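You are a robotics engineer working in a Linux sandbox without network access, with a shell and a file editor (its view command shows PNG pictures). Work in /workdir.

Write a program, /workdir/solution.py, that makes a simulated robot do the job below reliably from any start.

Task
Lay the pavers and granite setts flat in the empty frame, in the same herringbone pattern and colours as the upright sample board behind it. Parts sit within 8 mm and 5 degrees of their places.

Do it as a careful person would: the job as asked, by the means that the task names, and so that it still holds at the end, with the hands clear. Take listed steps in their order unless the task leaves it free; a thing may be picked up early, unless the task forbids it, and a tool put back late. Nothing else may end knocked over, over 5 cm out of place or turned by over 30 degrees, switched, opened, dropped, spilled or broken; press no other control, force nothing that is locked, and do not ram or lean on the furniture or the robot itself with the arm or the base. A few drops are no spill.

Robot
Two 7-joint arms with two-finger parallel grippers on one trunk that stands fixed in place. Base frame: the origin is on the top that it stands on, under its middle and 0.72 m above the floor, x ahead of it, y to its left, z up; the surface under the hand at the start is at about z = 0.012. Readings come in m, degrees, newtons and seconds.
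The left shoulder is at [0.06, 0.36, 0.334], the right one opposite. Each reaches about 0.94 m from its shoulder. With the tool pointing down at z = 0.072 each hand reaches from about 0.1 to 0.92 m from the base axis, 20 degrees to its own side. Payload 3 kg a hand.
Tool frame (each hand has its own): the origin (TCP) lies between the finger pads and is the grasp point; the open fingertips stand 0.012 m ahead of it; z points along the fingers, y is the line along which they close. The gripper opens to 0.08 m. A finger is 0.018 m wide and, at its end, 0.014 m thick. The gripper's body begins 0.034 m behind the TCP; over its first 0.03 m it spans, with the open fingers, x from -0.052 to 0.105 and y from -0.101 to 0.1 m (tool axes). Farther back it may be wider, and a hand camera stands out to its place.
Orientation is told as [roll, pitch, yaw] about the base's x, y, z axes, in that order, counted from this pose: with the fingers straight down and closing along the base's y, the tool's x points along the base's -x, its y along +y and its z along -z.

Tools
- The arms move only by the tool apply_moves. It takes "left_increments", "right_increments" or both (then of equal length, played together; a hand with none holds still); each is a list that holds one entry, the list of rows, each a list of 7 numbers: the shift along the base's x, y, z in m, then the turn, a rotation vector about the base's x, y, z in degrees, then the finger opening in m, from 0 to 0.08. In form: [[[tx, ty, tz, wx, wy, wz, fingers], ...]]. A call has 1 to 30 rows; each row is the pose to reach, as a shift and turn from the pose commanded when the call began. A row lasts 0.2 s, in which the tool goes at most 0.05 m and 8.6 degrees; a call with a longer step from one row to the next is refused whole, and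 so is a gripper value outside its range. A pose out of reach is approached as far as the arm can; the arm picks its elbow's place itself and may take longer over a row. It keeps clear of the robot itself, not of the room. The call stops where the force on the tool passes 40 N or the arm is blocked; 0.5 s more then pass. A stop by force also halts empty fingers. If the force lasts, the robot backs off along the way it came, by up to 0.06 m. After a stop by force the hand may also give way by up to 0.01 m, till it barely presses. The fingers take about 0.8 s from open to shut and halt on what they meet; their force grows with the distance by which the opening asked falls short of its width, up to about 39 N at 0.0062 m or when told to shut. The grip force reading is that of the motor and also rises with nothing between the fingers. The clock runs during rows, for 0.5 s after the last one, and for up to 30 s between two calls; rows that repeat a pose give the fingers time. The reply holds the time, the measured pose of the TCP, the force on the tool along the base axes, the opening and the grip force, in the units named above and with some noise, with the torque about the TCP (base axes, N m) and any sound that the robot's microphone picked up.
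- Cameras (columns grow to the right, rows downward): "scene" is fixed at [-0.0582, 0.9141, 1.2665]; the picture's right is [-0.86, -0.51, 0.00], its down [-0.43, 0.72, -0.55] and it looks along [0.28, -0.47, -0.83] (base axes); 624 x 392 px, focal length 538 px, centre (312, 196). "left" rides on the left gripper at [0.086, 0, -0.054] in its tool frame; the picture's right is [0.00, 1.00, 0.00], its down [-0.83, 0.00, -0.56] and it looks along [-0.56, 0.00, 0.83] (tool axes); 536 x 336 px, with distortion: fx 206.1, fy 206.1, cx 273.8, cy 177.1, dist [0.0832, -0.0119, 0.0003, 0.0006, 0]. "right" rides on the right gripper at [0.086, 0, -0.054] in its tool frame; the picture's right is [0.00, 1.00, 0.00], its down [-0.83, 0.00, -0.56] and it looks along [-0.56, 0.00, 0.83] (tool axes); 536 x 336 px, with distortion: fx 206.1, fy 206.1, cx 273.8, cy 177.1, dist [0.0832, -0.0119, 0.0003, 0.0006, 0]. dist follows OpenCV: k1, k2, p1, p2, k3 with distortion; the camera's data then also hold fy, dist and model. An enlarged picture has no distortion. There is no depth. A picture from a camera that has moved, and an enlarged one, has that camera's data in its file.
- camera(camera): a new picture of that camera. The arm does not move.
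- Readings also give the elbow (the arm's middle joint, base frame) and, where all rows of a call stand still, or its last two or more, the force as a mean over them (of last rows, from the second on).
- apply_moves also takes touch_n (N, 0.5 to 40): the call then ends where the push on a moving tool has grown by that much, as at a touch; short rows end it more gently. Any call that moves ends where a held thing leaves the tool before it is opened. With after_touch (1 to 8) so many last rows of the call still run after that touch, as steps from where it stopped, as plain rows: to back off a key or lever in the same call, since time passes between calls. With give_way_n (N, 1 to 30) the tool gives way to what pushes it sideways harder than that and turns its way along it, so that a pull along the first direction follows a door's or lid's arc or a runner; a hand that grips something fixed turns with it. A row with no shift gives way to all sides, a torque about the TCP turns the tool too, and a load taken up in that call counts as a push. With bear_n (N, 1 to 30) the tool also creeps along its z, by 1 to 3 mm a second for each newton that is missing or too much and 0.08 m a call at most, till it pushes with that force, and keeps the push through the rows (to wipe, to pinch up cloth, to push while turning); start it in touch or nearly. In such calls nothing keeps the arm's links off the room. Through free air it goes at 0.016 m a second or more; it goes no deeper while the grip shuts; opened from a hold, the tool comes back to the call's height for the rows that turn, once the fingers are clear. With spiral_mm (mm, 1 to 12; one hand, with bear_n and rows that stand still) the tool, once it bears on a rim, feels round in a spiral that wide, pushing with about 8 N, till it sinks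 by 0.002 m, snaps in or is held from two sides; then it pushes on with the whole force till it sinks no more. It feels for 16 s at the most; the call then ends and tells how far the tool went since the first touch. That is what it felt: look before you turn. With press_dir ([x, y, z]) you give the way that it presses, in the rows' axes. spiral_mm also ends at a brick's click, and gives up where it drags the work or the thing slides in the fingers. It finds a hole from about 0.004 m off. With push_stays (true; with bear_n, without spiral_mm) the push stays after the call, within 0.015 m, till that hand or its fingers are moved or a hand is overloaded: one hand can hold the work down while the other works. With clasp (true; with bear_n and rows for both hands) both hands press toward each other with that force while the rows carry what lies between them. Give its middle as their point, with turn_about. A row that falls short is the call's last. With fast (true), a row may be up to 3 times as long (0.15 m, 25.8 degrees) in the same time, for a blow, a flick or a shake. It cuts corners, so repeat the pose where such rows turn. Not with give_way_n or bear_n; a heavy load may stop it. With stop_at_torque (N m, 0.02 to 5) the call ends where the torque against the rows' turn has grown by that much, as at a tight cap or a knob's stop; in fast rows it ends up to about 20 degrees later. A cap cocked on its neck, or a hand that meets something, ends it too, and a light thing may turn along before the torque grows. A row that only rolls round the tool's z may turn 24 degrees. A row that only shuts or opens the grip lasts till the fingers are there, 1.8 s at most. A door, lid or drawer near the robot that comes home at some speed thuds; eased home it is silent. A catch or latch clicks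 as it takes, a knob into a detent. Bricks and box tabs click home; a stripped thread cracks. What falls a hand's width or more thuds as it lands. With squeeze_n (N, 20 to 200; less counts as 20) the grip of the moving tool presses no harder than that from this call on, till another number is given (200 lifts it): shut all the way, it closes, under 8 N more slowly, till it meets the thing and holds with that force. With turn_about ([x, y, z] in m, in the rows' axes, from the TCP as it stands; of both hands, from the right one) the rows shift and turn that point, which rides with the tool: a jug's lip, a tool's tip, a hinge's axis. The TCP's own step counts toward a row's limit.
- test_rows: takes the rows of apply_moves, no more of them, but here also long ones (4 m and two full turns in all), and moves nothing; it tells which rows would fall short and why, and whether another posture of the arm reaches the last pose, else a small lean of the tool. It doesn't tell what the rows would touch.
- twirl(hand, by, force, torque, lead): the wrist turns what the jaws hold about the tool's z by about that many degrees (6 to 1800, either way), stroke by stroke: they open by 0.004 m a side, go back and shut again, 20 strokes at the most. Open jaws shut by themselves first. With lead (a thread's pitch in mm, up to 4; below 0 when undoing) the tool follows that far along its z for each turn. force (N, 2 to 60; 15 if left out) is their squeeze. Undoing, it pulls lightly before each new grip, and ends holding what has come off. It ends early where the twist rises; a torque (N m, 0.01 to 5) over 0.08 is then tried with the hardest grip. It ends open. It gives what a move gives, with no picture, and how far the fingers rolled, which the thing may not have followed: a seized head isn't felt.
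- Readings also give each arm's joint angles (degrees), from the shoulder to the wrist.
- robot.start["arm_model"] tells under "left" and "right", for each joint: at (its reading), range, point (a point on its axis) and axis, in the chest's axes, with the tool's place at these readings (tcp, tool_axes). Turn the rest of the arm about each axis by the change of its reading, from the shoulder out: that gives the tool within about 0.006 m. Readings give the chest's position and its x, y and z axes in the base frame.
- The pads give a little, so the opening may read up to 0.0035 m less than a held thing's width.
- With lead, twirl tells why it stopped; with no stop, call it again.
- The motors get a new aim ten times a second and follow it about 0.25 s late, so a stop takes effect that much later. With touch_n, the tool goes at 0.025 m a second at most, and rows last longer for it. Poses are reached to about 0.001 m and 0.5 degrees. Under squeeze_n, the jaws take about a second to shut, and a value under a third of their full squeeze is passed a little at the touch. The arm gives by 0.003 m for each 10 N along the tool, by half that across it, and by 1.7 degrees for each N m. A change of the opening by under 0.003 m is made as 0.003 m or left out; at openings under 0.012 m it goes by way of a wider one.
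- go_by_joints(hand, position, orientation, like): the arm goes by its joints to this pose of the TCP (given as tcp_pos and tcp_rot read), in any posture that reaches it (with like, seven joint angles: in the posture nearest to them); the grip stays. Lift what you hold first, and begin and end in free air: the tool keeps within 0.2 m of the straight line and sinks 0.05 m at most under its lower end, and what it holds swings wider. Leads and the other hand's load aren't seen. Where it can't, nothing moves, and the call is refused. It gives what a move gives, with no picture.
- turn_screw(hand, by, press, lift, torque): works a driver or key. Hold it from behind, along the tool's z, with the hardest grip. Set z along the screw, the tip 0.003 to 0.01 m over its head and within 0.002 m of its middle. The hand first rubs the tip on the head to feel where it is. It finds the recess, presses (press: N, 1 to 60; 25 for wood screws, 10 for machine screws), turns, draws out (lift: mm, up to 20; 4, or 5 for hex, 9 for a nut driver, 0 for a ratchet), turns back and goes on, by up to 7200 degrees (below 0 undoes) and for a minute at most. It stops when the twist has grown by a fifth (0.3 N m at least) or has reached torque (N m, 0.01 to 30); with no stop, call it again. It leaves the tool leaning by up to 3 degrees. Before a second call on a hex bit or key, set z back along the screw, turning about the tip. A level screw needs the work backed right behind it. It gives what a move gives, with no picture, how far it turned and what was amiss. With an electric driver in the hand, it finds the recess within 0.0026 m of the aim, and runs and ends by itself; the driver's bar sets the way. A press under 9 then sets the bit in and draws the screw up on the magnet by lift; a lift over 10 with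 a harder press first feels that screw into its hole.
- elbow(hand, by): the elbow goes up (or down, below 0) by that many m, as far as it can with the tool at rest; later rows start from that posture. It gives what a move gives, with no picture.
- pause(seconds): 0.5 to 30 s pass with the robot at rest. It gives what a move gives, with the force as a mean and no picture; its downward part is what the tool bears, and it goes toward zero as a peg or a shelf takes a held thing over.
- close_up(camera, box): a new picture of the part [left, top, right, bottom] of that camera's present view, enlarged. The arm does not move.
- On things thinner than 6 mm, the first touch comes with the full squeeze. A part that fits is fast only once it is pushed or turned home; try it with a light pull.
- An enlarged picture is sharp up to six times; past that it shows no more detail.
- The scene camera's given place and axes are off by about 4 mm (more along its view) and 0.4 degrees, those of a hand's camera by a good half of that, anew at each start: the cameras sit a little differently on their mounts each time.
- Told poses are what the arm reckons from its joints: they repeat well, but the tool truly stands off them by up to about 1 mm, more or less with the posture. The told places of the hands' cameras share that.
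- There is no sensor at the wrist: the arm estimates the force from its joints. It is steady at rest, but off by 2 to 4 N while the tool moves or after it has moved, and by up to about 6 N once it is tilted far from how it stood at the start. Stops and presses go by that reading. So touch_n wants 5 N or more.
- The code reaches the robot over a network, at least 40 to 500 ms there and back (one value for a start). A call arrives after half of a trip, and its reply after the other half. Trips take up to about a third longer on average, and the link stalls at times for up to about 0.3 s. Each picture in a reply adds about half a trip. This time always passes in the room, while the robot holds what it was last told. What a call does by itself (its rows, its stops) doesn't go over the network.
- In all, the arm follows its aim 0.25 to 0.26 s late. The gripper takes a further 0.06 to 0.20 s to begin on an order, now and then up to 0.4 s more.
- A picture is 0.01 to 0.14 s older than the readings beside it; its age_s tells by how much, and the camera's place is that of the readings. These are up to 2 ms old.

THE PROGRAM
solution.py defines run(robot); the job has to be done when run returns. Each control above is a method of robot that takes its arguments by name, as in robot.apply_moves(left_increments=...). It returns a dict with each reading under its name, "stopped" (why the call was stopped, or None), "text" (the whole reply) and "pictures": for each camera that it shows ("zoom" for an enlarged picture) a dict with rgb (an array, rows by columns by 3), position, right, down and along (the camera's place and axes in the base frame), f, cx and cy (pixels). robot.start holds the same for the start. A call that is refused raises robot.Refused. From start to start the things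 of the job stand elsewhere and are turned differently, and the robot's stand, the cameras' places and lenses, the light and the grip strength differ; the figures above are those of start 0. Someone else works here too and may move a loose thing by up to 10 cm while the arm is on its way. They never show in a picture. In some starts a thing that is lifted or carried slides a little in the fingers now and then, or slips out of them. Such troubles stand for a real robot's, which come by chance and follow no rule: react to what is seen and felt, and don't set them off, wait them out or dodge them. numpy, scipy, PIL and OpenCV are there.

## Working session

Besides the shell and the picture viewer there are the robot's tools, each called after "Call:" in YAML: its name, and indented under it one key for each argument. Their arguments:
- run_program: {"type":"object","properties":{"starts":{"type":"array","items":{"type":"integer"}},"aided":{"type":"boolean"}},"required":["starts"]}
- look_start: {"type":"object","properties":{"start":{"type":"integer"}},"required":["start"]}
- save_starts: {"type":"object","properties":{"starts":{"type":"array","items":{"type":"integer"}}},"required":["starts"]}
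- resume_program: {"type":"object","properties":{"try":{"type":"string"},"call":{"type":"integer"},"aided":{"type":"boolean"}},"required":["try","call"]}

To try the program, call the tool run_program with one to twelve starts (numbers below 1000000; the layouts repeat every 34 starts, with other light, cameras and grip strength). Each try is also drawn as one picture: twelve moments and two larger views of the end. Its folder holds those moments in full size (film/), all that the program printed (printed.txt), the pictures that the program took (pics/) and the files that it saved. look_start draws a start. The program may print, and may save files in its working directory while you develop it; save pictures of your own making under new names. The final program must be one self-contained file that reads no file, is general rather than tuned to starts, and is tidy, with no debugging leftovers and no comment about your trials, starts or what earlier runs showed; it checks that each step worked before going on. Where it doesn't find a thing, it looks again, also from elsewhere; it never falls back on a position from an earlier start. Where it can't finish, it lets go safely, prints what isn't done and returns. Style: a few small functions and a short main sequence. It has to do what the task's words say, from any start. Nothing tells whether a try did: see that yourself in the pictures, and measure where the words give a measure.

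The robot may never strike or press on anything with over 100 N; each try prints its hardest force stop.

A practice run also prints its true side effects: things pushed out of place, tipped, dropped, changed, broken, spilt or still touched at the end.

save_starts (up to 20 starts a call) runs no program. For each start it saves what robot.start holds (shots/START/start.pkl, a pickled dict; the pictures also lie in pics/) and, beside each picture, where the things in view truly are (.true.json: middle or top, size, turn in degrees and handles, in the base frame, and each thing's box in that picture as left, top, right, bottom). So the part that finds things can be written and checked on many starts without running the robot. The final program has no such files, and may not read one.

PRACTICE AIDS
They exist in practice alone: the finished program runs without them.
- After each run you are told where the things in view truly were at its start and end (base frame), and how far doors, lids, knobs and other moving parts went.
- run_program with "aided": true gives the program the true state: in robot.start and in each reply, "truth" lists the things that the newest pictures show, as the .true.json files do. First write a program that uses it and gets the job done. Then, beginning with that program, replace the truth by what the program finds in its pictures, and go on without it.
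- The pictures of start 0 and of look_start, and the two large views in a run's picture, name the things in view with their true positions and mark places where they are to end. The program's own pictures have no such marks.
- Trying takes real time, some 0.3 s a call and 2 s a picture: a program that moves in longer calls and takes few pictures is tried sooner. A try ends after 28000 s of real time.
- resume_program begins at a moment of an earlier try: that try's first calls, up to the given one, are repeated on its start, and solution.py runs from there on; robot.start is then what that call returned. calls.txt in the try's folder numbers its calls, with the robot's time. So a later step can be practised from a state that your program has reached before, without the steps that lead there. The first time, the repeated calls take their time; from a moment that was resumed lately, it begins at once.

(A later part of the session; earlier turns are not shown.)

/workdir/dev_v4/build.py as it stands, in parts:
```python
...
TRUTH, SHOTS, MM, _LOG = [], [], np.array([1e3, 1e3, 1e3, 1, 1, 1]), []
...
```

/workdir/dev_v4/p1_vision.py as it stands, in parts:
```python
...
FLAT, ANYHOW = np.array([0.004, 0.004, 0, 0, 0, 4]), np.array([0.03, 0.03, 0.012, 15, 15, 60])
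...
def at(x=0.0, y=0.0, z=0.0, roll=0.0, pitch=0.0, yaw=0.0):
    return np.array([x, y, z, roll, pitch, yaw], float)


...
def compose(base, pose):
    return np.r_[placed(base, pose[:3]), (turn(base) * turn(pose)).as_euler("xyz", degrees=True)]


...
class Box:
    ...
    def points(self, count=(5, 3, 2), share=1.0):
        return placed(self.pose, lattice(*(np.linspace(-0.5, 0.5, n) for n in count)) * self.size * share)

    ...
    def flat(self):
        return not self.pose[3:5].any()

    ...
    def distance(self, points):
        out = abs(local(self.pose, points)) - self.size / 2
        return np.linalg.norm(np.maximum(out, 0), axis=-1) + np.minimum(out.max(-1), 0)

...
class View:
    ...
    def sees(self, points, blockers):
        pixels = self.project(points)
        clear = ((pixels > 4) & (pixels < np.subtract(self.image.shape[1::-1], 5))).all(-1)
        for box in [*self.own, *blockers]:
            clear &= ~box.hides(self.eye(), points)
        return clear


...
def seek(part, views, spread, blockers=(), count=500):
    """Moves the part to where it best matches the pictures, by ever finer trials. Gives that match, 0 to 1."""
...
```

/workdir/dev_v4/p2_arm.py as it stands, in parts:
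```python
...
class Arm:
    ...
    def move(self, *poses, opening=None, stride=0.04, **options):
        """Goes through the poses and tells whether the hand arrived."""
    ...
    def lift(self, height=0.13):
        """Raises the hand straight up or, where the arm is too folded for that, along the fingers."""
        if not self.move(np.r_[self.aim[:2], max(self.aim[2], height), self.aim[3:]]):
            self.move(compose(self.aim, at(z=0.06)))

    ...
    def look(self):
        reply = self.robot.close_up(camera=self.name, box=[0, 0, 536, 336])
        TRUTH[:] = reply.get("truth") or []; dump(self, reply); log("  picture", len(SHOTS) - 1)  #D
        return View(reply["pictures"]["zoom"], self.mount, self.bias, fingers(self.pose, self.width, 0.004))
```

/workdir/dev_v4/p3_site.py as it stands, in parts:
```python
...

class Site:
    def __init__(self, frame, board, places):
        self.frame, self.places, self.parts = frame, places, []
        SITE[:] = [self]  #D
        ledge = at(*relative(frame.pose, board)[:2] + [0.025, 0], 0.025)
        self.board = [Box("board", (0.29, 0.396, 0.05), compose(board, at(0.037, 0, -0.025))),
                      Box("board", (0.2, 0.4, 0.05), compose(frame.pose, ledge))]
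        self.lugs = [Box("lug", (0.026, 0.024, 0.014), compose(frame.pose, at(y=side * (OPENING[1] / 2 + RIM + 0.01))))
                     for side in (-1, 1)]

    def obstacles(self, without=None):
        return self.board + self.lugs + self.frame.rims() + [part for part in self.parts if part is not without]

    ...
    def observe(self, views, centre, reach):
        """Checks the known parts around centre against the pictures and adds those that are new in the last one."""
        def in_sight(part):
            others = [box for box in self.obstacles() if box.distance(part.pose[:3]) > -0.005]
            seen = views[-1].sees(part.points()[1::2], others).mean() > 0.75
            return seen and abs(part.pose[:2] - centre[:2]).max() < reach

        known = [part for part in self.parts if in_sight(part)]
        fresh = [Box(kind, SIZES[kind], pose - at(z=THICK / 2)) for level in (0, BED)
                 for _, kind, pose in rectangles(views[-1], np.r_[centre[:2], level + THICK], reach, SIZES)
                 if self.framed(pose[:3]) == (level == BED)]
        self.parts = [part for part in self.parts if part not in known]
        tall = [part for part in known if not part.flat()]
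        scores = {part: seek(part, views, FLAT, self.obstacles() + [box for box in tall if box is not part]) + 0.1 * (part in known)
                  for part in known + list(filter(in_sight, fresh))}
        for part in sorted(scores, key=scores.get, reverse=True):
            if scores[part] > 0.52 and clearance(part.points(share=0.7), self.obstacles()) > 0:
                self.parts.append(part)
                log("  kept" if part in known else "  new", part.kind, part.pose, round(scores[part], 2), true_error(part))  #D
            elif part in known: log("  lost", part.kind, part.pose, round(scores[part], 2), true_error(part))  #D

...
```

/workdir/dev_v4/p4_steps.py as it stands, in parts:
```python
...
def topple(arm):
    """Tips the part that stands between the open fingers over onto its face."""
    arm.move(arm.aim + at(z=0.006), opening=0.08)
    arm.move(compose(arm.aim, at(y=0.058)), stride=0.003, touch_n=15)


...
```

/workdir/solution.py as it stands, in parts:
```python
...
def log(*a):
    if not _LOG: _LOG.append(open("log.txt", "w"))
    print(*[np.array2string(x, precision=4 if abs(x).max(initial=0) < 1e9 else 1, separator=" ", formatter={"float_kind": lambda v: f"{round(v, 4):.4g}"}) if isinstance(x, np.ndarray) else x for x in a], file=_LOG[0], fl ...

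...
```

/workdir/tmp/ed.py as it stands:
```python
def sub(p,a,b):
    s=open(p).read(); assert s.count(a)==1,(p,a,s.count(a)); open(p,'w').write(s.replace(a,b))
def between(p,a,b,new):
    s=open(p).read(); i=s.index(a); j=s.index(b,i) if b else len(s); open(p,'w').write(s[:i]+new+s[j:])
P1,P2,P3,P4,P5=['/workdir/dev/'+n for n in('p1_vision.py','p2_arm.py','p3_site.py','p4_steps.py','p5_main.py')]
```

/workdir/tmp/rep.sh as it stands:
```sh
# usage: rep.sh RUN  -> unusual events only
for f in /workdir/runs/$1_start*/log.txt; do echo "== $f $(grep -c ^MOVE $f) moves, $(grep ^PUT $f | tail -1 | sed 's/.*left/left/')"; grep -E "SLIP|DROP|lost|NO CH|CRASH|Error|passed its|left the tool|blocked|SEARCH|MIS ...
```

```bash
cd /workdir && grep -E " 78[0-2]\.[0-9] s" runs/019_start1/calls.txt; cd tmp && python3 - <<'E'
from ed import *
sub(P4,'''    arm.move(arm.aim + at(z=0.006), opening=0.08)
    arm.move(compose(arm.aim, at(y=0.058)), stride=0.003, touch_n=15)
''','''    arm.move(arm.aim + at(z=0.002), opening=0.08)
    arm.move(*(compose(arm.aim, at(0, y, z)) for y, z in ((0.024, 0), (0.04, 0.012), (0.056, 0.017))), stride=0.003, touch_n=15)
''')
sub(P3,'''        tall = [part for part in known if not part.flat()]
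        scores = {part: seek(part, views, FLAT, self.obstacles() + [box for box in tall if box is not part]) + 0.1 * (part in known)
''','''        tall = [part for part in known if not part.flat()]
        scores = {part: seek(part, views, FLAT, self.obstacles() + apart(tall, part)) + 0.1 * (part in known)
''')
sub(P3,'''            others = [box for box in self.obstacles() if box.distance(part.pose[:3]) > -0.005]
            seen = views[-1].sees(part.points()[1::2], others).mean() > 0.75
''','''            seen = views[-1].sees(part.points()[1::2], apart(self.obstacles(), part)).mean() > 0.75
''')
sub(P3,'''class Site:
''','''def apart(boxes, part):
    """The boxes that don't take up the same spot as the part."""
    return [box for box in boxes if box.distance(part.pose[:3]) > -0.005]


class Site:
''')
E
cat > ../dev/t_top.py <<'E'
def run(robot):
    arm = Arm(robot, "left"); arm.opening = 0.038
    topple(arm); arm.lift(); arm.look()
    print([(t["name"], t["centre"], t["yaw"], t["tilt"]) for t in TRUTH if "tilt" in t and t["centre"][1] > 0.3 and t["name"][0] == "b"])
E
python3 ../dev/build.py /workdir/dev/t_top.py
```

```text
435 780.6 s apply_moves
436 782.2 s apply_moves
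888 lines
```

Call:
resume_program:
  try: "019_start1"
  call: 435
  aided: true

```text
start 1: the program ran to its end; ended at 789 s after 4 calls; force stops 0; side effects: none; picture: runs/020_start1/film.png
truly, at the start (base frame, m): granite sett middle [0.212, 0.085, 0.015], turned -82.0 degrees; beige paver middle [0.591, -0.412, 0.015], turned 171.0 degrees; beige paver middle [0.605, -0.191, 0.015], turned -2.0 degrees; granite sett middle [0.234, 0.012, 0.015], turned -84.0 degrees; red paver middle [0.353, 0.408, 0.015], turned -10.0 degrees; red paver middle [0.601, 0.484, 0.015], turned 20.0 degrees; red paver middle [0.35, 0.326, 0.015], turned -9.0 degrees; red paver middle [0.373, -0.207, 0.015], turned 35.0 degrees; granite sett middle [0.223, 0.216, 0.015], turned -114.0 degrees; beige paver middle [0.449, 0.526, 0.015], turned -13.0 degrees; beige paver middle [0.607, 0.349, 0.015], turned -24.0 degrees; beige paver middle [0.593, -0.3, 0.015], turned -4.0 degrees; granite sett middle [0.26, -0.059, 0.015], turned -89.0 degrees; granite sett middle [0.24, 0.361, 0.015], turned 169.0 degrees; red paver middle [0.433, -0.388, 0.015], turned -5.0 degrees; red paver middle [0.35, -0.31, 0.015], turned 4.0 degrees
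truly, at the end (base frame, m): 
[]
```

```bash
cd /workdir && cat runs/020_start1/log.txt; ls runs/020_start1 runs/020_start1/pics | tail -20
```

```text
  left to [0.5149 0.3709 0.0486 0 0 0.1] 0.08 err [-0.1 -0.1 -0.1 0 0 0] w 0.0801 [-0.3, 0.0, -1.0]  782.2
  left to [0.5148 0.4269 0.0656 0 0 0.1] 0.08 err [0.2177 0.1201 -0.18 0 0 0] w 0.0801 [-0.7, -1.5, -1.2]  787.5
  left to [0.5148 0.4269 0.13 0 0 0.1] 0.08 err [-0.4258 -0.5039 -0.1 0 0 0] w 0.0801 [1.5, 0.4, -2.2]  788.8
  picture 0
runs/020_start1:
calls.txt
dump.pkl
film
film.png
log.txt
pics
printed.txt
solution.py

runs/020_start1/pics:
489_zoom.json
489_zoom.png
```

View /workdir/runs/020_start1/film.png

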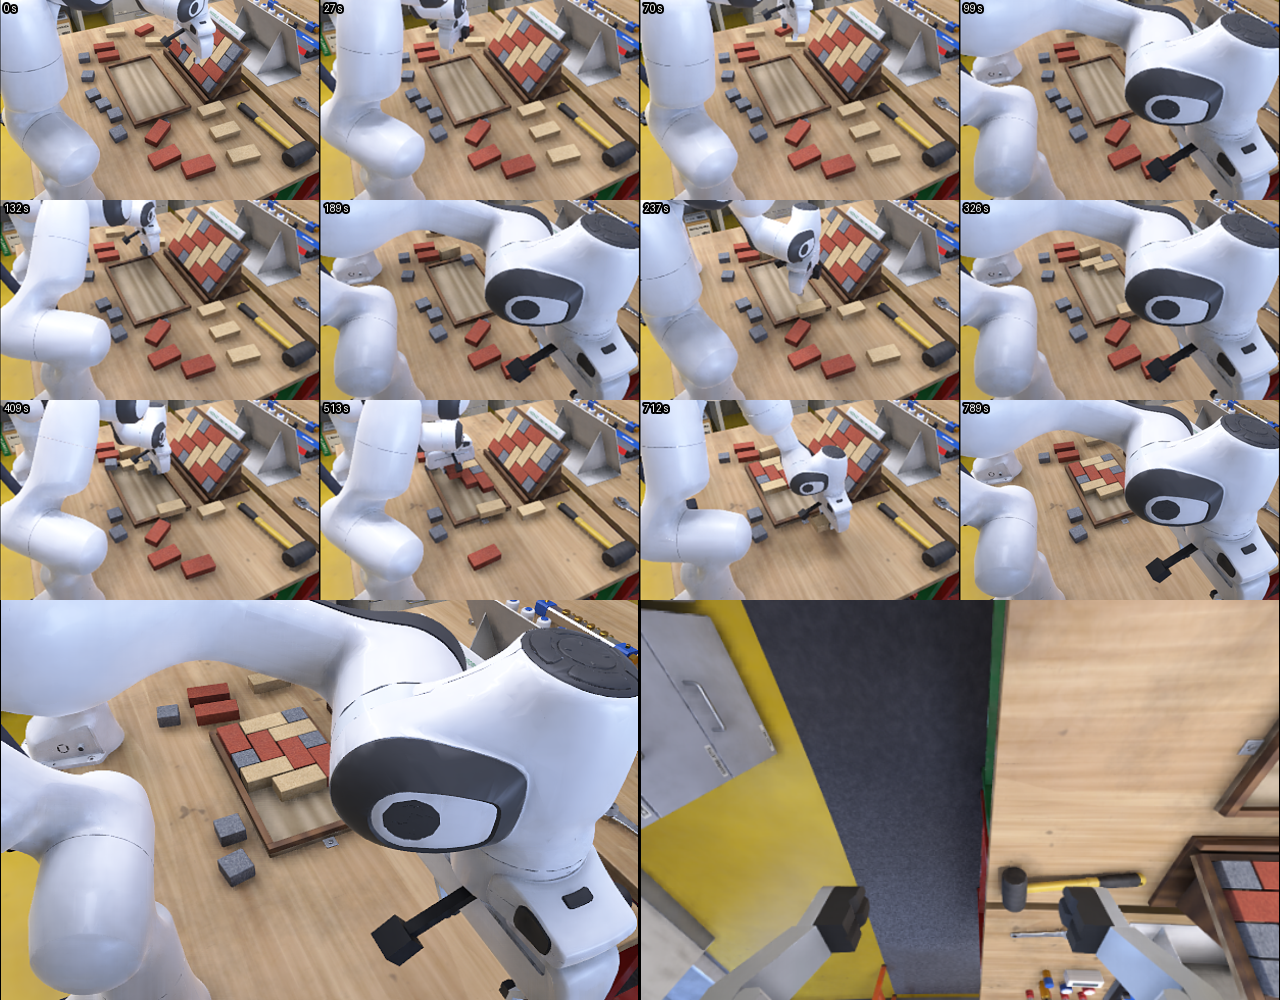

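View /workdir/runs/020_start1/pics/489_zoom.png

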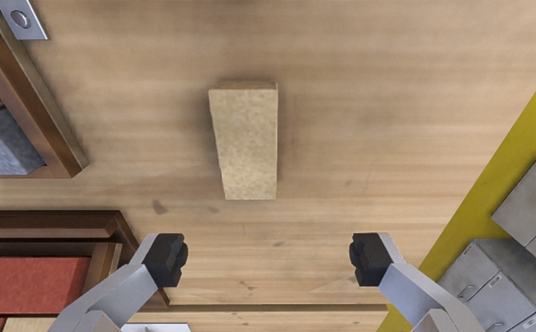

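```bash
cd /workdir && python3 dev/build.py
```

```text
936 lines
```

Call:
run_program:
  starts: [34,49,51,42,35,37,39,41]
  aided: true

```text
start 34: the program ran to its end; ended at 774 s after 481 calls; force stops 0; side effects: none; picture: runs/021_start34/film.png
truly, at the start (base frame, m): granite sett middle [0.221, 0.184, 0.015], turned 72.0 degrees; beige paver middle [0.586, -0.324, 0.015], turned -10.0 degrees; beige paver middle [0.595, -0.106, 0.015], turned 25.0 degrees; granite sett middle [0.254, 0.102, 0.015], turned -92.0 degrees; red paver middle [0.415, 0.505, 0.015], turned 1.0 degrees; red paver middle [0.639, 0.537, 0.015], turned -15.0 degrees; red paver middle [0.347, 0.405, 0.015], turned 30.0 degrees; red paver middle [0.451, -0.104, 0.015], turned -2.0 degrees; granite sett middle [0.199, 0.262, 0.015], turned -104.0 degrees; beige paver middle [0.375, 0.606, 0.015], turned -37.0 degrees; beige paver middle [0.557, 0.41, 0.015], turned 47.0 degrees; beige paver middle [0.586, -0.219, 0.015], turned -18.0 degrees; granite sett middle [0.226, 0.022, 0.015], turned -109.0 degrees; granite sett middle [0.235, 0.401, 0.015], turned -74.0 degrees; red paver middle [0.422, -0.29, 0.015], turned -7.0 degrees; red paver middle [0.299, -0.137, 0.015], turned -26.0 degrees
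truly, at the end (base frame, m): granite sett middle [0.503, 0.305, 0.027], turned 0.0 degrees; beige paver middle [0.374, 0.15, 0.027], turned 0.0 degrees; beige paver middle [0.478, 0.254, 0.027], turned 0.0 degrees; granite sett middle [0.349, 0.202, 0.027], turned -89.0 degrees; red paver middle [0.401, 0.227, 0.027], turned -89.0 degrees; red paver middle [0.454, 0.177, 0.027], turned -90.0 degrees; red paver middle [0.349, 0.074, 0.027], turned -91.0 degrees; red paver middle [0.401, 0.021, 0.027], turned 90.0 degrees; granite sett middle [0.452, -0.004, 0.027], turned 92.0 degrees; beige paver middle [0.426, 0.305, 0.027], turned 0.0 degrees; beige paver middle [0.477, 0.048, 0.027], turned 180.0 degrees; beige paver middle [0.427, 0.099, 0.027], turned 0.0 degrees; granite sett middle [0.504, 0.201, 0.027], turned 179.0 degrees; granite sett middle [0.349, -0.005, 0.027], turned -92.0 degrees; red paver middle [0.348, 0.278, 0.027], turned 90.0 degrees; red paver middle [0.503, 0.123, 0.027], turned -90.0 degrees
All parts are laid.

start 49: the program ran to its end; ended at 706 s after 476 calls; force stops 0; side effects: none; picture: runs/021_start49/film.png
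truly, at the start (base frame, m): granite sett middle [0.259, 0.193, 0.015], turned -103.0 degrees; beige paver middle [0.561, -0.329, 0.015], turned 17.0 degrees; beige paver middle [0.596, -0.107, 0.015], turned -8.0 degrees; granite sett middle [0.252, 0.1, 0.015], turned -96.0 degrees; red paver middle [0.473, 0.504, 0.015], turned 0.0 degrees; red paver middle [0.654, 0.573, 0.015], turned -5.0 degrees; red paver middle [0.329, 0.46, 0.015], turned -9.0 degrees; red paver middle [0.45, -0.093, 0.015], turned 30.0 degrees; granite sett middle [0.179, 0.248, 0.015], turned 49.0 degrees; beige paver middle [0.46, 0.586, 0.015], turned 17.0 degrees; beige paver middle [0.632, 0.393, 0.015], turned -24.0 degrees; beige paver middle [0.567, -0.234, 0.015], turned 14.0 degrees; granite sett middle [0.265, 0.026, 0.015], turned -93.0 degrees; granite sett middle [0.224, 0.352, 0.015], turned 140.0 degrees; red paver middle [0.417, -0.329, 0.015], turned 19.0 degrees; red paver middle [0.339, -0.198, 0.015], turned 13.0 degrees
truly, at the end (base frame, m): granite sett middle [0.451, -0.006, 0.027], turned -90.0 degrees; beige paver middle [0.427, 0.305, 0.027], turned 0.0 degrees; beige paver middle [0.477, 0.047, 0.027], turned 0.0 degrees; granite sett middle [0.347, 0.2, 0.027], turned -180.0 degrees; red paver middle [0.4, 0.021, 0.027], turned -90.0 degrees; red paver middle [0.453, 0.175, 0.027], turned -90.0 degrees; red paver middle [0.349, 0.073, 0.027], turned -90.0 degrees; red paver middle [0.348, 0.278, 0.027], turned 90.0 degrees; granite sett middle [0.503, 0.202, 0.027], turned -91.0 degrees; beige paver middle [0.376, 0.15, 0.027], turned -1.0 degrees; beige paver middle [0.426, 0.099, 0.027], turned 0.0 degrees; beige paver middle [0.478, 0.253, 0.027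], turned 0.0 degrees; granite sett middle [0.503, -0.003, 0.027], turned -90.0 degrees; granite sett middle [0.346, -0.006, 0.027], turned 179.0 degrees; red paver middle [0.503, 0.126, 0.027], turned 90.0 degrees; red paver middle [0.401, 0.227, 0.027], turned 90.0 degrees
All parts are laid.

start 51: the program ran to its end; ended at 760 s after 469 calls; force stops 0; side effects: none; picture: runs/021_start51/film.png
truly, at the start (base frame, m): granite sett middle [0.223, 0.156, 0.015], turned -80.0 degrees; beige paver middle [0.593, -0.33, 0.015], turned -11.0 degrees; beige paver middle [0.564, -0.144, 0.015], turned -5.0 degrees; granite sett middle [0.203, 0.06, 0.015], turned -121.0 degrees; red paver middle [0.386, 0.458, 0.015], turned -11.0 degrees; red paver middle [0.545, 0.559, 0.015], turned 0.0 degrees; red paver middle [0.384, 0.35, 0.015], turned 11.0 degrees; red paver middle [0.407, -0.174, 0.015], turned 14.0 degrees; granite sett middle [0.216, 0.238, 0.015], turned 77.0 degrees; beige paver middle [0.387, 0.566, 0.015], turned 17.0 degrees; beige paver middle [0.636, 0.379, 0.015], turned 28.0 degrees; beige paver middle [0.54, -0.237, 0.015], turned -24.0 degrees; granite sett middle [0.183, -0.029, 0.015], turned 108.0 degrees; granite sett middle [0.134, 0.21, 0.015], turned -119.0 degrees; red paver middle [0.413, -0.358, 0.015], turned 30.0 degrees; red paver middle [0.409, -0.262, 0.015], turned 1.0 degrees
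truly, at the end (base frame, m): granite sett middle [0.347, 0.152, 0.027], turned 180.0 degrees; beige paver middle [0.427, 0.255, 0.027], turned 0.0 degrees; beige paver middle [0.376, 0.101, 0.027], turned 0.0 degrees; granite sett middle [0.503, 0.152, 0.027], turned 180.0 degrees; red paver middle [0.401, 0.178, 0.027], turned -90.0 degrees; red paver middle [0.504, 0.076, 0.027], turned -90.0 degrees; red paver middle [0.348, 0.024, 0.027], turned -90.0 degrees; red paver middle [0.347, 0.23, 0.027], turned 89.0 degrees; granite sett middle [0.452, -0.053, 0.027], turned 0.0 degrees; beige paver middle [0.426, 0.05, 0.027], turned 0.0 degrees; beige paver middle [0.477, -0.001, 0.027], turned -180.0 degrees; beige paver middle [0.477, 0.204, 0.027], turned 0.0 degrees; granite sett middle [0.503, -0.053, 0.027], turned -180.0 degrees; granite sett middle [0.349, -0.055, 0.027], turned -179.0 degrees; red paver middle [0.453, 0.126, 0.027], turned 90.0 degrees; red paver middle [0.401, -0.028, 0.027], turned 91.0 degrees
All parts are laid.

start 42: the program ran to its end; ended at 864 s after 585 calls; force stops 0; side effects: none; picture: runs/021_start42/film.png
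truly, at the start (base frame, m): granite sett middle [0.256, 0.182, 0.015], turned -75.0 degrees; beige paver middle [0.557, -0.279, 0.015], turned 1.0 degrees; beige paver middle [0.59, -0.089, 0.015], turned 11.0 degrees; granite sett middle [0.208, 0.097, 0.015], turned -89.0 degrees; red paver middle [0.425, 0.506, 0.015], turned 10.0 degrees; red paver middle [0.567, 0.624, 0.015], turned -68.0 degrees; red paver middle [0.393, 0.419, 0.015], turned -3.0 degrees; red paver middle [0.379, -0.123, 0.015], turned -12.0 degrees; granite sett middle [0.218, 0.258, 0.015], turned -77.0 degrees; beige paver middle [0.288, 0.565, 0.015], turned -43.0 degrees; beige paver middle [0.644, 0.411, 0.015], turned 157.0 degrees; beige paver middle [0.535, -0.205, 0.015], turned 3.0 degrees; granite sett middle [0.247, 0.007, 0.015], turned -96.0 degrees; granite sett middle [0.277, 0.397, 0.015], turned -93.0 degrees; red paver middle [0.421, -0.333, 0.015], turned 29.0 degrees; red paver middle [0.325, -0.229, 0.015], turned -1.0 degrees
truly, at the end (base frame, m): granite sett middle [0.452, -0.004, 0.027], turned -90.0 degrees; beige paver middle [0.427, 0.099, 0.027], turned 0.0 degrees; beige paver middle [0.427, 0.305, 0.027], turned 0.0 degrees; granite sett middle [0.503, 0.306, 0.027], turned -179.0 degrees; red paver middle [0.4, 0.021, 0.027], turned -91.0 degrees; red paver middle [0.503, 0.124, 0.027], turned -90.0 degrees; red paver middle [0.349, 0.074, 0.027], turned -90.0 degrees; red paver middle [0.453, 0.177, 0.027], turned -90.0 degrees; granite sett middle [0.503, -0.006, 0.027], turned -178.0 degrees; beige paver middle [0.478, 0.254, 0.027], turned 1.0 degrees; beige paver middle [0.478, 0.048, 0.027], turned 180.0 degrees; beige paver middle [0.375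, 0.151, 0.027], turned 1.0 degrees; granite sett middle [0.35, 0.203, 0.027], turned -92.0 degrees; granite sett middle [0.349, -0.002, 0.027], turned 180.0 degrees; red paver middle [0.401, 0.228, 0.027], turned 89.0 degrees; red paver middle [0.349, 0.28, 0.027], turned -90.0 degrees
All parts are laid.

start 35: the program ran to its end; ended at 755 s after 463 calls; force stops 0; side effects: none; picture: runs/021_start35/film.png
truly, at the start (base frame, m): granite sett middle [0.212, 0.085, 0.015], turned -82.0 degrees; beige paver middle [0.59, -0.412, 0.015], turned 171.0 degrees; beige paver middle [0.605, -0.192, 0.015], turned -2.0 degrees; granite sett middle [0.234, 0.012, 0.015], turned -84.0 degrees; red paver middle [0.353, 0.408, 0.015], turned -10.0 degrees; red paver middle [0.601, 0.483, 0.015], turned 20.0 degrees; red paver middle [0.35, 0.326, 0.015], turned -9.0 degrees; red paver middle [0.373, -0.207, 0.015], turned 35.0 degrees; granite sett middle [0.223, 0.216, 0.015], turned -114.0 degrees; beige paver middle [0.449, 0.526, 0.015], turned -13.0 degrees; beige paver middle [0.607, 0.349, 0.015], turned -24.0 degrees; beige paver middle [0.593, -0.301, 0.015], turned -4.0 degrees; granite sett middle [0.26, -0.059, 0.015], turned -89.0 degrees; granite sett middle [0.241, 0.361, 0.015], turned 169.0 degrees; red paver middle [0.433, -0.388, 0.015], turned -5.0 degrees; red paver middle [0.35, -0.31, 0.015], turned 4.0 degrees
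truly, at the end (base frame, m): granite sett middle [0.504, 0.205, 0.027], turned -180.0 degrees; beige paver middle [0.375, 0.05, 0.027], turned -180.0 degrees; beige paver middle [0.477, -0.052, 0.027], turned 0.0 degrees; granite sett middle [0.348, 0.101, 0.027], turned 179.0 degrees; red paver middle [0.401, -0.077, 0.027], turned -90.0 degrees; red paver middle [0.451, 0.078, 0.027], turned -90.0 degrees; red paver middle [0.347, -0.027, 0.027], turned 91.0 degrees; red paver middle [0.504, 0.024, 0.027], turned 90.0 degrees; granite sett middle [0.503, 0.1, 0.027], turned 180.0 degrees; beige paver middle [0.427, -0.001, 0.027], turned -1.0 degrees; beige paver middle [0.426, 0.204, 0.027], turned 0.0 degrees; beige paver middle [0.476, 0.154, 0.027], turned 0.0 degrees; granite sett middle [0.452, -0.103, 0.027], turned -90.0 degrees; granite sett middle [0.348, -0.105, 0.027], turned 0.0 degrees; red paver middle [0.4, 0.126, 0.027], turned 90.0 degrees; red paver middle [0.349, 0.179, 0.027], turned 90.0 degrees
All parts are laid.

start 37: the program ran to its end; ended at 805 s after 450 calls; force stops 0; side effects: none; picture: runs/021_start37/film.png
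truly, at the start (base frame, m): granite sett middle [0.236, 0.082, 0.015], turned -78.0 degrees; beige paver middle [0.562, -0.423, 0.015], turned 12.0 degrees; beige paver middle [0.541, -0.195, 0.015], turned 1.0 degrees; granite sett middle [0.254, 0.01, 0.015], turned -93.0 degrees; red paver middle [0.412, 0.402, 0.015], turned -8.0 degrees; red paver middle [0.572, 0.507, 0.015], turned 29.0 degrees; red paver middle [0.359, 0.3, 0.015], turned 9.0 degrees; red paver middle [0.377, -0.232, 0.015], turned 7.0 degrees; granite sett middle [0.23, 0.166, 0.015], turned -117.0 degrees; beige paver middle [0.404, 0.53, 0.015], turned 6.0 degrees; beige paver middle [0.634, 0.324, 0.015], turned -36.0 degrees; beige paver middle [0.561, -0.305, 0.015], turned -19.0 degrees; granite sett middle [0.21, -0.092, 0.015], turned -118.0 degrees; red paver middle [0.349, -0.395, 0.015], turned 6.0 degrees; red paver middle [0.364, -0.309, 0.015], turned 7.0 degrees; granite sett middle [0.26, -0.185, 0.015], turned 22.0 degrees
truly, at the end (base frame, m): granite sett middle [0.503, 0.103, 0.027], turned -180.0 degrees; beige paver middle [0.427, 0.205, 0.027], turned 0.0 degrees; beige paver middle [0.477, -0.052, 0.027], turned 0.0 degrees; granite sett middle [0.452, -0.105, 0.027], turned -91.0 degrees; red paver middle [0.453, 0.076, 0.027], turned -90.0 degrees; red paver middle [0.504, 0.026, 0.027], turned -90.0 degrees; red paver middle [0.35, -0.026, 0.027], turned 90.0 degrees; red paver middle [0.402, 0.128, 0.027], turned 90.0 degrees; granite sett middle [0.351, 0.102, 0.027], turned 180.0 degrees; beige paver middle [0.427, 0.0, 0.027], turned 0.0 degrees; beige paver middle [0.478, 0.154, 0.027], turned 0.0 degrees; beige paver middle [0.374, 0.052, 0.027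], turned 0.0 degrees; granite sett middle [0.503, 0.205, 0.027], turned -90.0 degrees; granite sett middle [0.348, -0.105, 0.027], turned 1.0 degrees; red paver middle [0.401, -0.077, 0.027], turned 90.0 degrees; red paver middle [0.349, 0.18, 0.027], turned 89.0 degrees
All parts are laid.

start 39: the program ran to its end; ended at 728 s after 463 calls; force stops 1, the hardest at 40 N; side effects: none; picture: runs/021_start39/film.png
truly, at the start (base frame, m): granite sett middle [0.271, 0.037, 0.015], turned -60.0 degrees; beige paver middle [0.56, -0.48, 0.015], turned -22.0 degrees; beige paver middle [0.584, -0.271, 0.015], turned 17.0 degrees; granite sett middle [0.242, -0.045, 0.015], turned -114.0 degrees; red paver middle [0.376, 0.355, 0.015], turned 9.0 degrees; red paver middle [0.596, 0.427, 0.015], turned -100.0 degrees; red paver middle [0.345, 0.257, 0.015], turned -10.0 degrees; red paver middle [0.384, -0.27, 0.015], turned -4.0 degrees; granite sett middle [0.267, 0.135, 0.015], turned 104.0 degrees; beige paver middle [0.324, 0.469, 0.015], turned 31.0 degrees; beige paver middle [0.558, 0.257, 0.015], turned 26.0 degrees; beige paver middle [0.6, -0.358, 0.015], turned -9.0 degrees; granite sett middle [0.249, -0.122, 0.015], turned -91.0 degrees; granite sett middle [0.148, 0.196, 0.015], turned 107.0 degrees; red paver middle [0.328, -0.451, 0.015], turned -27.0 degrees; red paver middle [0.359, -0.355, 0.015], turned -7.0 degrees
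truly, at the end (base frame, m): granite sett middle [0.452, -0.152, 0.027], turned -90.0 degrees; beige paver middle [0.427, 0.154, 0.027], turned 0.0 degrees; beige paver middle [0.478, 0.103, 0.027], turned -1.0 degrees; granite sett middle [0.348, 0.051, 0.027], turned 0.0 degrees; red paver middle [0.452, 0.027, 0.027], turned -90.0 degrees; red paver middle [0.503, -0.025, 0.027], turned -90.0 degrees; red paver middle [0.349, -0.077, 0.027], turned -89.0 degrees; red paver middle [0.349, 0.129, 0.027], turned 91.0 degrees; granite sett middle [0.351, -0.153, 0.027], turned 91.0 degrees; beige paver middle [0.478, -0.102, 0.027], turned 0.0 degrees; beige paver middle [0.425, -0.05, 0.027], turned 0.0 degrees; beige paver middle [0.374, 0.001, 0.027], turned 1.0 degrees; granite sett middle [0.502, -0.152, 0.027], turned -90.0 degrees; granite sett middle [0.502, 0.052, 0.027], turned 0.0 degrees; red paver middle [0.401, 0.078, 0.027], turned 90.0 degrees; red paver middle [0.402, -0.128, 0.027], turned 90.0 degrees
All parts are laid.

start 41: the program ran to its end; ended at 1112 s after 576 calls; force stops 1, the hardest at 40 N; side effects: none; picture: runs/021_start41/film.png
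truly, at the start (base frame, m): granite sett middle [0.245, 0.084, 0.015], turned -102.0 degrees; beige paver middle [0.596, -0.4, 0.015], turned -1.0 degrees; beige paver middle [0.547, -0.216, 0.015], turned 1.0 degrees; granite sett middle [0.243, 0.009, 0.015], turned -78.0 degrees; red paver middle [0.448, 0.398, 0.015], turned 2.0 degrees; red paver middle [0.611, 0.51, 0.015], turned 35.0 degrees; red paver middle [0.378, 0.308, 0.015], turned 1.0 degrees; red paver middle [0.424, -0.222, 0.015], turned -12.0 degrees; beige paver middle [0.33, 0.428, 0.015], turned -91.0 degrees; beige paver middle [0.599, 0.337, 0.015], turned -27.0 degrees; beige paver middle [0.571, -0.322, 0.015], turned 1.0 degrees; granite sett middle [0.226, -0.068, 0.015], turned -91.0 degrees; granite sett middle [0.191, 0.17, 0.015], turned -111.0 degrees; red paver middle [0.347, -0.423, 0.015], turned 24.0 degrees; red paver middle [0.401, -0.318, 0.015], turned -17.0 degrees; granite sett middle [0.272, -0.16, 0.015], turned -10.0 degrees
truly, at the end (base frame, m): granite sett middle [0.452, -0.106, 0.027], turned 179.0 degrees; beige paver middle [0.426, -0.001, 0.027], turned 0.0 degrees; beige paver middle [0.478, 0.154, 0.027], turned -1.0 degrees; granite sett middle [0.347, -0.105, 0.027], turned -90.0 degrees; red paver middle [0.504, 0.025, 0.027], turned -90.0 degrees; red paver middle [0.453, 0.076, 0.027], turned 89.0 degrees; red paver middle [0.348, -0.026, 0.027], turned -91.0 degrees; red paver middle [0.401, 0.129, 0.027], turned 89.0 degrees; granite sett middle [0.504, -0.106, 0.027], turned -90.0 degrees; beige paver middle [0.477, -0.052, 0.027], turned 0.0 degrees; beige paver middle [0.427, 0.207, 0.027], turned 0.0 degrees; beige paver middle [0.376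, 0.052, 0.027], turned 0.0 degrees; granite sett middle [0.503, 0.102, 0.027], turned -1.0 degrees; granite sett middle [0.504, 0.204, 0.027], turned -180.0 degrees; red paver middle [0.35, 0.179, 0.027], turned 89.0 degrees; red paver middle [0.401, -0.08, 0.027], turned 89.0 degrees
All parts are laid.
```

```bash
cd /workdir && bash tmp/rep.sh 021 230 30
```

```text
== /workdir/runs/021_start34/log.txt 19 moves, left 0
MOVE nudges
MOVE nudges
== /workdir/runs/021_start35/log.txt 21 moves, left 0
MOVE nudges
MOVE nudges
== /workdir/runs/021_start37/log.txt 20 moves, left 0
MOVE nudges
MOVE nudges
MOVE nudges
== /workdir/runs/021_start39/log.txt 22 moves, left 0
MOVE nudges
MOVE nudges
  right to [0.3752 0.0005 0.0542 0.1 -0.1 45] 0.014 w 0.0143 [-0.7, -1.6, 2.2] STOP 5   passed its limit at 40 N (the reading 466.5
MOVE nudges
== /workdir/runs/021_start41/log.txt 28 moves, left 0
  left to [0.2719 -0.1616 0.0915 0 0 -99.05] 0 w 0.0128 [-1.3, 1.6, -0.8] STOP 3  the held thing left the tool; the commanded pose is now the  490.6
SLIPPED [0.2725 -0.1619 0.0917 0 0 -99] 0.0128
MISSING [] []
MOVE nudges
  left to [0.3294 0.4408 0.0915 0 -15 -90.76] 0 w 0.0257 [0.4, 0.8, -1.0] STOP 2  the held thing left the tool; the commanded pose is now the  799.7
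SLIPPED [0.3304 0.4388 0.0875 -0.1 -14.7 -90.8] 0.0257
  left to [0.3304 0.4388 0.0438 -0.1 -14.7 -90.8] 0 w 0.0 [0.1, 1.3, -1.0] STOP 23   passed its limit at 40 N (the reading 805.4
MISSING [] []
MOVE nudges
== /workdir/runs/021_start42/log.txt 26 moves, left 0
  lost beige [0.2859 0.5727 0.0154 -0.2 0.1 -49.64] 0.3 
MISSING [] []
MOVE nudges
MOVE nudges
MOVE nudges
MOVE nudges
MOVE nudges
  right to [0.4201 -0.3323 0.0915 0 0 29.08] 0 w 0.0392 [0.2, 0.1, 1.1] STOP 3  the held thing left the tool; the commanded pose is now the 397.7
SLIPPED [0.4196 -0.3324 0.0912 0.1 0.1 29] 0.0392
MISSING [] []
  right to [0.5564 -0.279 0.0915 0 0 0.758] 0 w 0.0378 [-1.5, -0.6, 1.0] STOP 3  the held thing left the tool; the commanded pose is now the 570.2
SLIPPED [0.5561 -0.2787 0.0913 0 0 0.8] 0.0378
MISSING [] []
  right to [0.2169 0.2579 0.0915 0 0 102.6] 0 w 0.0203 [-0.2, 0.0, -0.5] STOP 3  the held thing left the tool; the commanded pose is now the 685.3
SLIPPED [0.2169 0.2576 0.0911 0 0.2 102.8] 0.0203
MISSING [] []
== /workdir/runs/021_start49/log.txt 20 moves, left 0
  lost beige [0.569 -0.2339 0.0148 -0 0.1 2.263] 0.25 
MISSING [] []
== /workdir/runs/021_start51/log.txt 20 moves, left 0
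  lost beige [0.3826 0.5719 0.0147 0.1 -0.1 5.144] 0.29 
MISSING [] []
MOVE shifts
MOVE nudges
```

```bash
cd /workdir && ls runs/021_start34 && for s in 34 35 37 39 42 51 41; do echo == $s; awk '/^PUT/{p=$0} /^  kept/{k[$2 " " substr($3,2,4) substr($4,1,4)]=$0} /^CHOOSE presses/{print p; print}' runs/021_start$s/log.txt | cut -c1-200; done
```

```text
calls.txt
dump.pkl
film
film.png
log.txt
pics
printed.txt
solution.py
== 34
PUT grey [-0.9672 -3.047 0 0 0 5.457] True left 9
CHOOSE presses left grey [0.3477 0.1987 0.027 0 0 5.421] grip [0 0 -0.0275 0 0 45] 0.014 0.0 to [0.3487 0.2017 0.027 0 0 -0.0361]
PUT grey [-0.4682 -1.742 0 0 0 4.342] True left 9
CHOOSE presses left grey [0.3482 0.2 0.027 0 0 4.306] grip [0 0 -0.0275 0 0 90] 0.014 0.0 to [0.3487 0.2017 0.027 0 0 -0.0361]
== 35
PUT grey [0.7988 -0.3776 0 0 0 -1.437] True left 9
CHOOSE presses left beige [0.48 0.1513 0.027 0 0 7.934] grip [0 0 -0.0275 0 0 90] 0.014 0.0 to [0.4751 0.1518 0.027 0 0 -0.0073]
PUT red [0.1801 2.47 0 0 0 0.3255] True left 2
CHOOSE presses right beige [0.3722 0.051 0.027 0 0 5.713] grip [0 0 -0.0275 0 0 -45] 0.014 0.0 to [0.3741 0.049 0.027 0 0 -0.0073]
== 37
PUT grey [-1.416 -1.031 0 0 0 -4.066] True left 4
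CHOOSE presses left grey [0.4506 -0.1044 0.027 0 0 -4.124] grip [0 0 -0.0275 0 0 45] 0.014 0.0 to [0.4521 -0.1033 0.027 0 0 -0.0578]
PUT grey [-1.494 -0.753 0 0 0 -3.801] True left 4
CHOOSE presses right grey [0.4506 -0.1041 0.027 0 0 -3.859] grip [0 0 -0.0275 0 0 0] 0.014 0.0 to [0.4521 -0.1033 0.027 0 0 -0.0578]
PUT red [-0.1916 -1.227 0 0 0 -0.7658] True left 2
CHOOSE presses left red [0.4012 -0.0737 0.027 0 0 90.22] grip [0 0 -0.0275 0 0 -180] 0.014 0.0 to [0.4009 -0.0776 0.027 0 0 89.94]
== 39
PUT grey [0.677 -2.749 0 0 0 -3.627] True left 14
CHOOSE presses left grey [0.4996 0.0508 0.027 0 0 -93.63] grip [0 0 -0.0275 0 0 0] 0.014 0.0 to [0.5023 0.0515 0.027 0 0 -90]
PUT beige [-0.9765 -1.946 0 0 0 3.531] True left 8
CHOOSE presses right beige [0.3743 -0.0019 0.027 0 0 3.529] grip [0 0 -0.0275 0 0 -45] 0.014 0.0 to [0.3753 0.0001 0.027 0 0 -0.0028]
PUT beige [-0.9441 -2.074 0 0 0 3.542] True left 8
CHOOSE presses right beige [0.3744 -0.002 0.027 0 0 3.54] grip [0 0 -0.0275 0 0 -90] 0.014 0.0 to [0.3753 0.0001 0.027 0 0 -0.0028]
== 42
PUT beige [-1.235 -4.727 0 0 0 5.417] True left 15
CHOOSE presses left beige [0.4741 0.2492 0.027 0 0 5.362] grip [0 0 -0.0275 0 0 45] 0.014 0.0 to [0.4753 0.2539 0.027 0 0 -0.0545]
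PUT beige [-1.351 -2.967 0 0 0 5.007] True left 15
CHOOSE presses left beige [0.474 0.2509 0.027 0 0 4.953] grip [0 0 -0.0275 0 0 45] 0.014 0.0 to [0.4753 0.2539 0.027 0 0 -0.0545]
PUT beige [-1.629 -1.677 0 0 0 4.465] True left 15
CHOOSE presses left beige [0.4737 0.2522 0.027 0 0 4.411] grip [0 0 -0.0275 0 0 45] 0.014 0.0 to [0.4753 0.2539 0.027 0 0 -0.0545]
PUT beige [-1.398 -1.803 0 0 0 4.53] True left 15
CHOOSE presses left beige [0.4739 0.2521 0.027 0 0 4.475] grip [0 0 -0.0275 0 0 90] 0.014 0.0 to [0.4753 0.2539 0.027 0 0 -0.0545]
PUT grey [-1.693 -1.101 0 0 0 -0.1863] True left 14
CHOOSE presses left beige [0.4741 0.253 0.027 0 0 3.679] grip [0 0 -0.0275 0 0 0] 0.014 0.0 to [0.4753 0.2539 0.027 0 0 -0.0545]
== 51
PUT beige [-0.5569 -1.624 0 0 0 -1.057] True left 6
CHOOSE presses left beige [0.6354 0.3789 0.015 0 0 27.82] grip [0 0 -0.0275 0 0 90] 0.014 0.0 to [0.5954 0.3789 0.015 0 0 27.82]
PUT grey [0.0176 -6.281 0 0 0 0.9311] True left 4
CHOOSE presses right grey [0.4449 -0.0539 0.027 0 0 -89.1] grip [0 0 -0.0275 0 0 -180] 0.014 0.0 to [0.4512 -0.0539 0.027 0 0 -90.03]
== 41
PUT grey [-5.549 -0.639 0 0 0 -0.5221] True left 9
CHOOSE presses right grey [0.3494 0.0952 0.027 0 0 89.28] grip [0 0 -0.0275 0 0 45] 0.014 0.0 to [0.3488 0.1008 0.027 0 0 89.81]
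PUT beige [5.329 2.993 0 0 0 -2.256] True left 6
CHOOSE presses right beige [0.4695 -0.0568 0.027 0 0 177.6] grip [0 0 -0.0275 0 0 135] 0.014 0.0 to [0.4749 -0.0539 0.027 0 0 179.8]
```

```bash
cd /workdir && cat > tmp/st.py <<'E'
import glob,re,sys,numpy as np
np.set_printoptions(precision=1,suppress=True,linewidth=200)
def nums(s): return [float(x) for x in re.findall(r'-?\d+\.?\d*(?:e-?\d+)?',s)]
R=[]
for f in sorted(sum([glob.glob(f'/workdir/runs/{r}_start*/log.txt') for r in sys.argv[1:]],[])):
    cur=None
    for n,l in enumerate(open(f)):
        if l.startswith('calibrated right'): fy=nums(l)[1]
        if l.startswith('CHOOSE'):
            g=re.findall(r'\[([^\]]*)\]',l); cur=dict(f=f.split('/')[-2],n=n,kind=l.split()[3],arm=l.split()[2],grip=nums(g[1]),goal=nums(g[2]),low=[],mv=None,stop=0)
        elif cur is None: continue
        elif l.startswith('MOVE'): cur['mv']=l.split()[1]
        elif l.startswith('  lower'): cur['low'].append(nums(l))
        elif l.startswith('  held'): cur['held']=nums(l)
        elif 'STOP' in l: cur['stop']+=1
        elif l.startswith('PUT') and cur['mv']=='layings' and cur['low'] and 'True' in l:
            o=nums(l); g=cur['goal']; c,s=np.cos(np.radians(g[5])),np.sin(np.radians(g[5]))
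            cur['off']=np.array([c*o[0]-s*o[1],s*o[0]+c*o[1],o[5]]); cur['place']=(round((g[0]-0.347)/0.026),round((g[1]-fy+0.156)/0.026)); R.append(cur)
print(len(R))
for p in sorted({r['place'] for r in R},reverse=True):
    S=[r for r in R if r['place']==p]; O=np.array([r['off'] for r in S])
    print(p,S[0]['kind'],len(S),'mean',O.mean(0),'sd',O.std(0),'max',abs(O).max(0),'rise',np.round(np.percentile([r['low'][-1][2] for r in S],[0,50,100])*1e3))
for r in R:
    if abs(r['off'][2])>3 or np.linalg.norm(r['off'][:2])>4: print(r['f'],r['n'],r['kind'],r['arm'],r['place'],r['off'],'grip',np.array(r['grip'])*[1e3,1e3,1e3,1,1,1],'low',r['low'],'held',np.array(r['held'][1:7]),r['stop'])
E
python3 tmp/st.py 013 014 021
```

```text
345
(6, 12) grey 20 mean [ 0.1  0.4 -0.1] sd [1.1 0.7 1. ] max [1.9 1.9 2.7] rise [1. 2. 4.]
(6, 8) grey 20 mean [-0.6 -0.6  0.4] sd [1.4 1.4 2.3] max [3.7 4.5 8.7] rise [18. 19. 20.]
(6, 5) red 21 mean [ 0.4  0.4 -0.1] sd [0.8 1.1 0.4] max [1.8 2.2 0.8] rise [1. 2. 4.]
(6, 0) grey 20 mean [-0.6 -0.1  0.4] sd [2.4 1.1 1.3] max [8.3 2.6 3.9] rise [18. 19. 20.]
(5, 10) beige 20 mean [-0.1 -0.9  0.5] sd [0.7 1.6 1.6] max [1.2 4.7 5.4] rise [14. 19. 20.]
(5, 2) beige 24 mean [-31.5  77.4   3.8] sd [ 68.8 175.6   8.9] max [185.8 471.1  23.8] rise [ 1. 19. 22.]
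(4, 7) red 20 mean [-0.7  0.2 -0.3] sd [1.3 1.3 1.1] max [3.8 2.4 3.4] rise [18. 19. 20.]
(4, 0) grey 20 mean [-1.  -0.3 -0.3] sd [1.9 1.  1.5] max [6.3 2.6 4.1] rise [14. 19. 20.]
(3, 12) beige 20 mean [ 0.2  0.2 -0. ] sd [0.7 1.  0.4] max [1.6 2.8 0.8] rise [1. 2. 4.]
(3, 4) beige 20 mean [-0.3 -1.3  0.3] sd [0.8 1.7 1.3] max [2.3 6.8 2.6] rise [16. 19. 20.]
(2, 9) red 20 mean [-0.7 -0.1  0. ] sd [0.8 0.9 1.1] max [2.  2.  1.9] rise [14. 19. 20.]
(2, 1) red 20 mean [-0.7 -0.4  0.4] sd [0.9 1.1 0.9] max [2.7 2.4 1.8] rise [14. 19. 20.]
(1, 6) beige 20 mean [ 0.1 -0.5 -0.1] sd [0.7 1.5 1.1] max [1.4 5.3 3.5] rise [ 8. 19. 20.]
(0, 11) red 20 mean [-0.5 -0.  -0. ] sd [1.1 1.3 0.6] max [2.6 2.4 1.7] rise [12. 19. 20.]
(0, 8) grey 20 mean [-0.3 -0.9 -0.4] sd [1.3 1.9 1.5] max [3.  5.6 5.5] rise [13. 19. 20.]
(0, 3) red 20 mean [-0.3  0.5 -0.4] sd [0.9 1.4 0.7] max [2.5 3.6 2. ] rise [16. 19. 20.]
(0, 0) grey 20 mean [-0.4 -0.4 -0. ] sd [1.2 1.2 1.5] max [2.9 3.  4. ] rise [18. 19. 22.]
013_start12 400 beige left (5, 2) [-184.8  469.1   23.6] grip [-24.5   0.  -10.5   0.    0.    0. ] low [[0.0, 0.0, 0.001]] held [-0.2  0.  -0.2  0.   0.1  0. ] 0
013_start12 427 beige left (5, 2) [-185.8  469.7   23.8] grip [-24.5   0.  -10.5   0.    0.    0. ] low [[0.0, 0.0, 0.001]] held [ 0.2 -0.  -0.5 -0.  -0.1 -0. ] 0
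013_start12 454 beige left (5, 2) [-185.6  470.1   23.8] grip [-24.5   0.  -10.5   0.    0.    0. ] low [[0.0, 0.0, 0.001]] held [ 0.2 -0.  -0.2  0.   0.   0. ] 0
013_start12 481 beige left (5, 2) [-185.3  471.1   23.3] grip [-24.5   0.  -10.5   0.    0.    0. ] low [[0.0, 0.0, 0.001]] held [-0.1  0.   0.  -0.  -0.   0. ] 0
013_start3 162 grey right (6, 8) [-0.4 -4.5  1.2] grip [  0.    0.  -10.5   0.    0.  -90. ] low [[0.0, -7.0, 0.018500000000000003]] held [ 0.2  0.   0.4 -0.   0.1  0. ] 0
013_start5 586 grey right (0, 0) [ 0.6 -1.7 -4. ] grip [  0.    0.  -10.5   0.    0.    0. ] low [[-5.0, -5.0, 0.018000000000000002]] held [-0.   0.  -0.   0.  -0.1 -0. ] 0
014_start14 232 red right (4, 7) [-3.8 -0.9 -3.4] grip [ 12.2   0.  -10.5   0.    0.    0. ] low [[-6.0, -5.0, 0.018000000000000002]] held [-0.5  0.  -0.5  0.  -0.   0. ] 0
014_start15 461 grey right (4, 0) [-4.7  0.1 -2.9] grip [   6.     0.   -10.5    0.     0.  -180. ] low [[-6.0, -4.0, 0.018000000000000002]] held [ 0.2  0.  -0.3 -0.   0.2  0. ] 0
014_start15 575 grey right (0, 0) [-0.9  0.2  3.4] grip [ -3.1   0.  -11.7   0.  -15.    0. ] low [[-4.0, -5.0, 0.0195]] held [ 0.2  0.  -0.5 -0.   0.7 -0. ] 0
014_start16 175 grey right (6, 8) [-3.7 -2.6  8.7] grip [  0.    0.  -10.5   0.    0.    0. ] low [[0.0, -8.0, 0.018000000000000002]] held [ 0.5 -0.  -0.1 -0.  -0.1 -0. ] 0
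014_start18 456 grey right (6, 0) [ 0.5 -0.3  3.9] grip [  0.    0.  -10.5   0.    0.  -90. ] low [[0.0, -6.0, 0.018000000000000002]] held [ 0.5 -0.  -0.3  0.  -0.1 -0. ] 0
014_start19 513 beige left (5, 2) [-1.2 -4.1  3.3] grip [ -12.8    0.   -23.3    0.    38.  -180. ] low [[0.0, -8.0, 0.022000000000000002]] held [-0.   0.   0.3  0.   1.   0. ] 0
014_start19 600 grey left (6, 0) [-8.3 -0.3 -0.3] grip [  0.    0.  -10.5   0.    0.   90. ] low [[0.0, -7.0, 0.018500000000000003]] held [-0.6 -0.   0.2 -0.  -0.1  0. ] 0
021_start34 315 grey right (0, 8) [-1.  -3.   5.5] grip [  0.    0.  -10.5   0.    0.    0. ] low [[-5.0, -7.0, 0.013000000000000001]] held [-0.8  0.  -6.5  0.   0.  -0. ] 0
021_start37 459 grey right (4, 0) [-1.4 -1.  -4.1] grip [  0.    0.  -10.5   0.    0.    0. ] low [[-6.0, -5.0, 0.019000000000000003]] held [ 0.  -0.  -0.2  0.   0.3 -0. ] 0
021_start39 168 grey right (6, 8) [-2.7 -0.7 -3.6] grip [  0.    0.  -10.5   0.    0.  -90. ] low [[0.0, -5.0, 0.02]] held [ 0.2 -0.   0.5  0.   0.2 -0. ] 0
021_start39 378 beige right (1, 6) [-1.  -1.9  3.5] grip [  0.    0.  -10.5   0.    0.    0. ] low [[-6.0, -8.0, 0.019000000000000003]] held [-0.1  0.  -0.1 -0.  -0.1 -0. ] 0
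021_start39 477 beige left (3, 4) [-2.3 -6.8  1.9] grip [ 24.5   0.  -10.5   0.    0.    0. ] low [[-7.0, -7.0, 0.0195]] held [-0.1  0.   0.2  0.   0.1 -0. ] 0
021_start41 370 grey left (0, 8) [ 0.6 -5.6 -0.5] grip [  0.    0.  -10.5   0.    0.   90. ] low [[-6.0, -7.0, 0.019000000000000003]] held [ 1.1 -0.  -0.  -0.  -0.  -0. ] 0
021_start41 445 beige right (1, 6) [ 0.  -5.3 -1.6] grip [  0.    0.  -10.5   0.    0.    0. ] low [[-8.0, -6.0, 0.019000000000000003]] held [-0.2  0.  -0.1  0.  -0.  -0. ] 0
021_start41 611 beige left (5, 2) [-5.3 -3.  -2.3] grip [ -12.2    0.   -10.5    0.     0.  -180. ] low [[0.0, -7.0, 0.0195]] held [ 0.2 -0.   0.3  0.  -0.2  0. ] 0
021_start42 176 beige left (5, 10) [-1.2 -4.7  5.4] grip [  0.    0.  -10.5   0.    0.    0. ] low [[0.0, -6.0, 0.014499999999999999]] held [-0.5 -0.  -5.   0.  -0.3  0. ] 0
021_start42 599 beige left (5, 2) [-0.1 -4.5  2.6] grip [ 20.9   0.  -16.5   0.   15.    0. ] low [[0.0, -8.0, 0.0205]] held [-0.   0.  -0.4  0.  -0.  -0. ] 0
021_start51 510 grey right (4, 0) [-6.3 -0.   0.9] grip [  0.    0.  -10.5   0.    0.  -90. ] low [[-6.0, -4.0, 0.019000000000000003]] held [ 0.   0.  -0.5  0.  -0.  -0. ] 0
```

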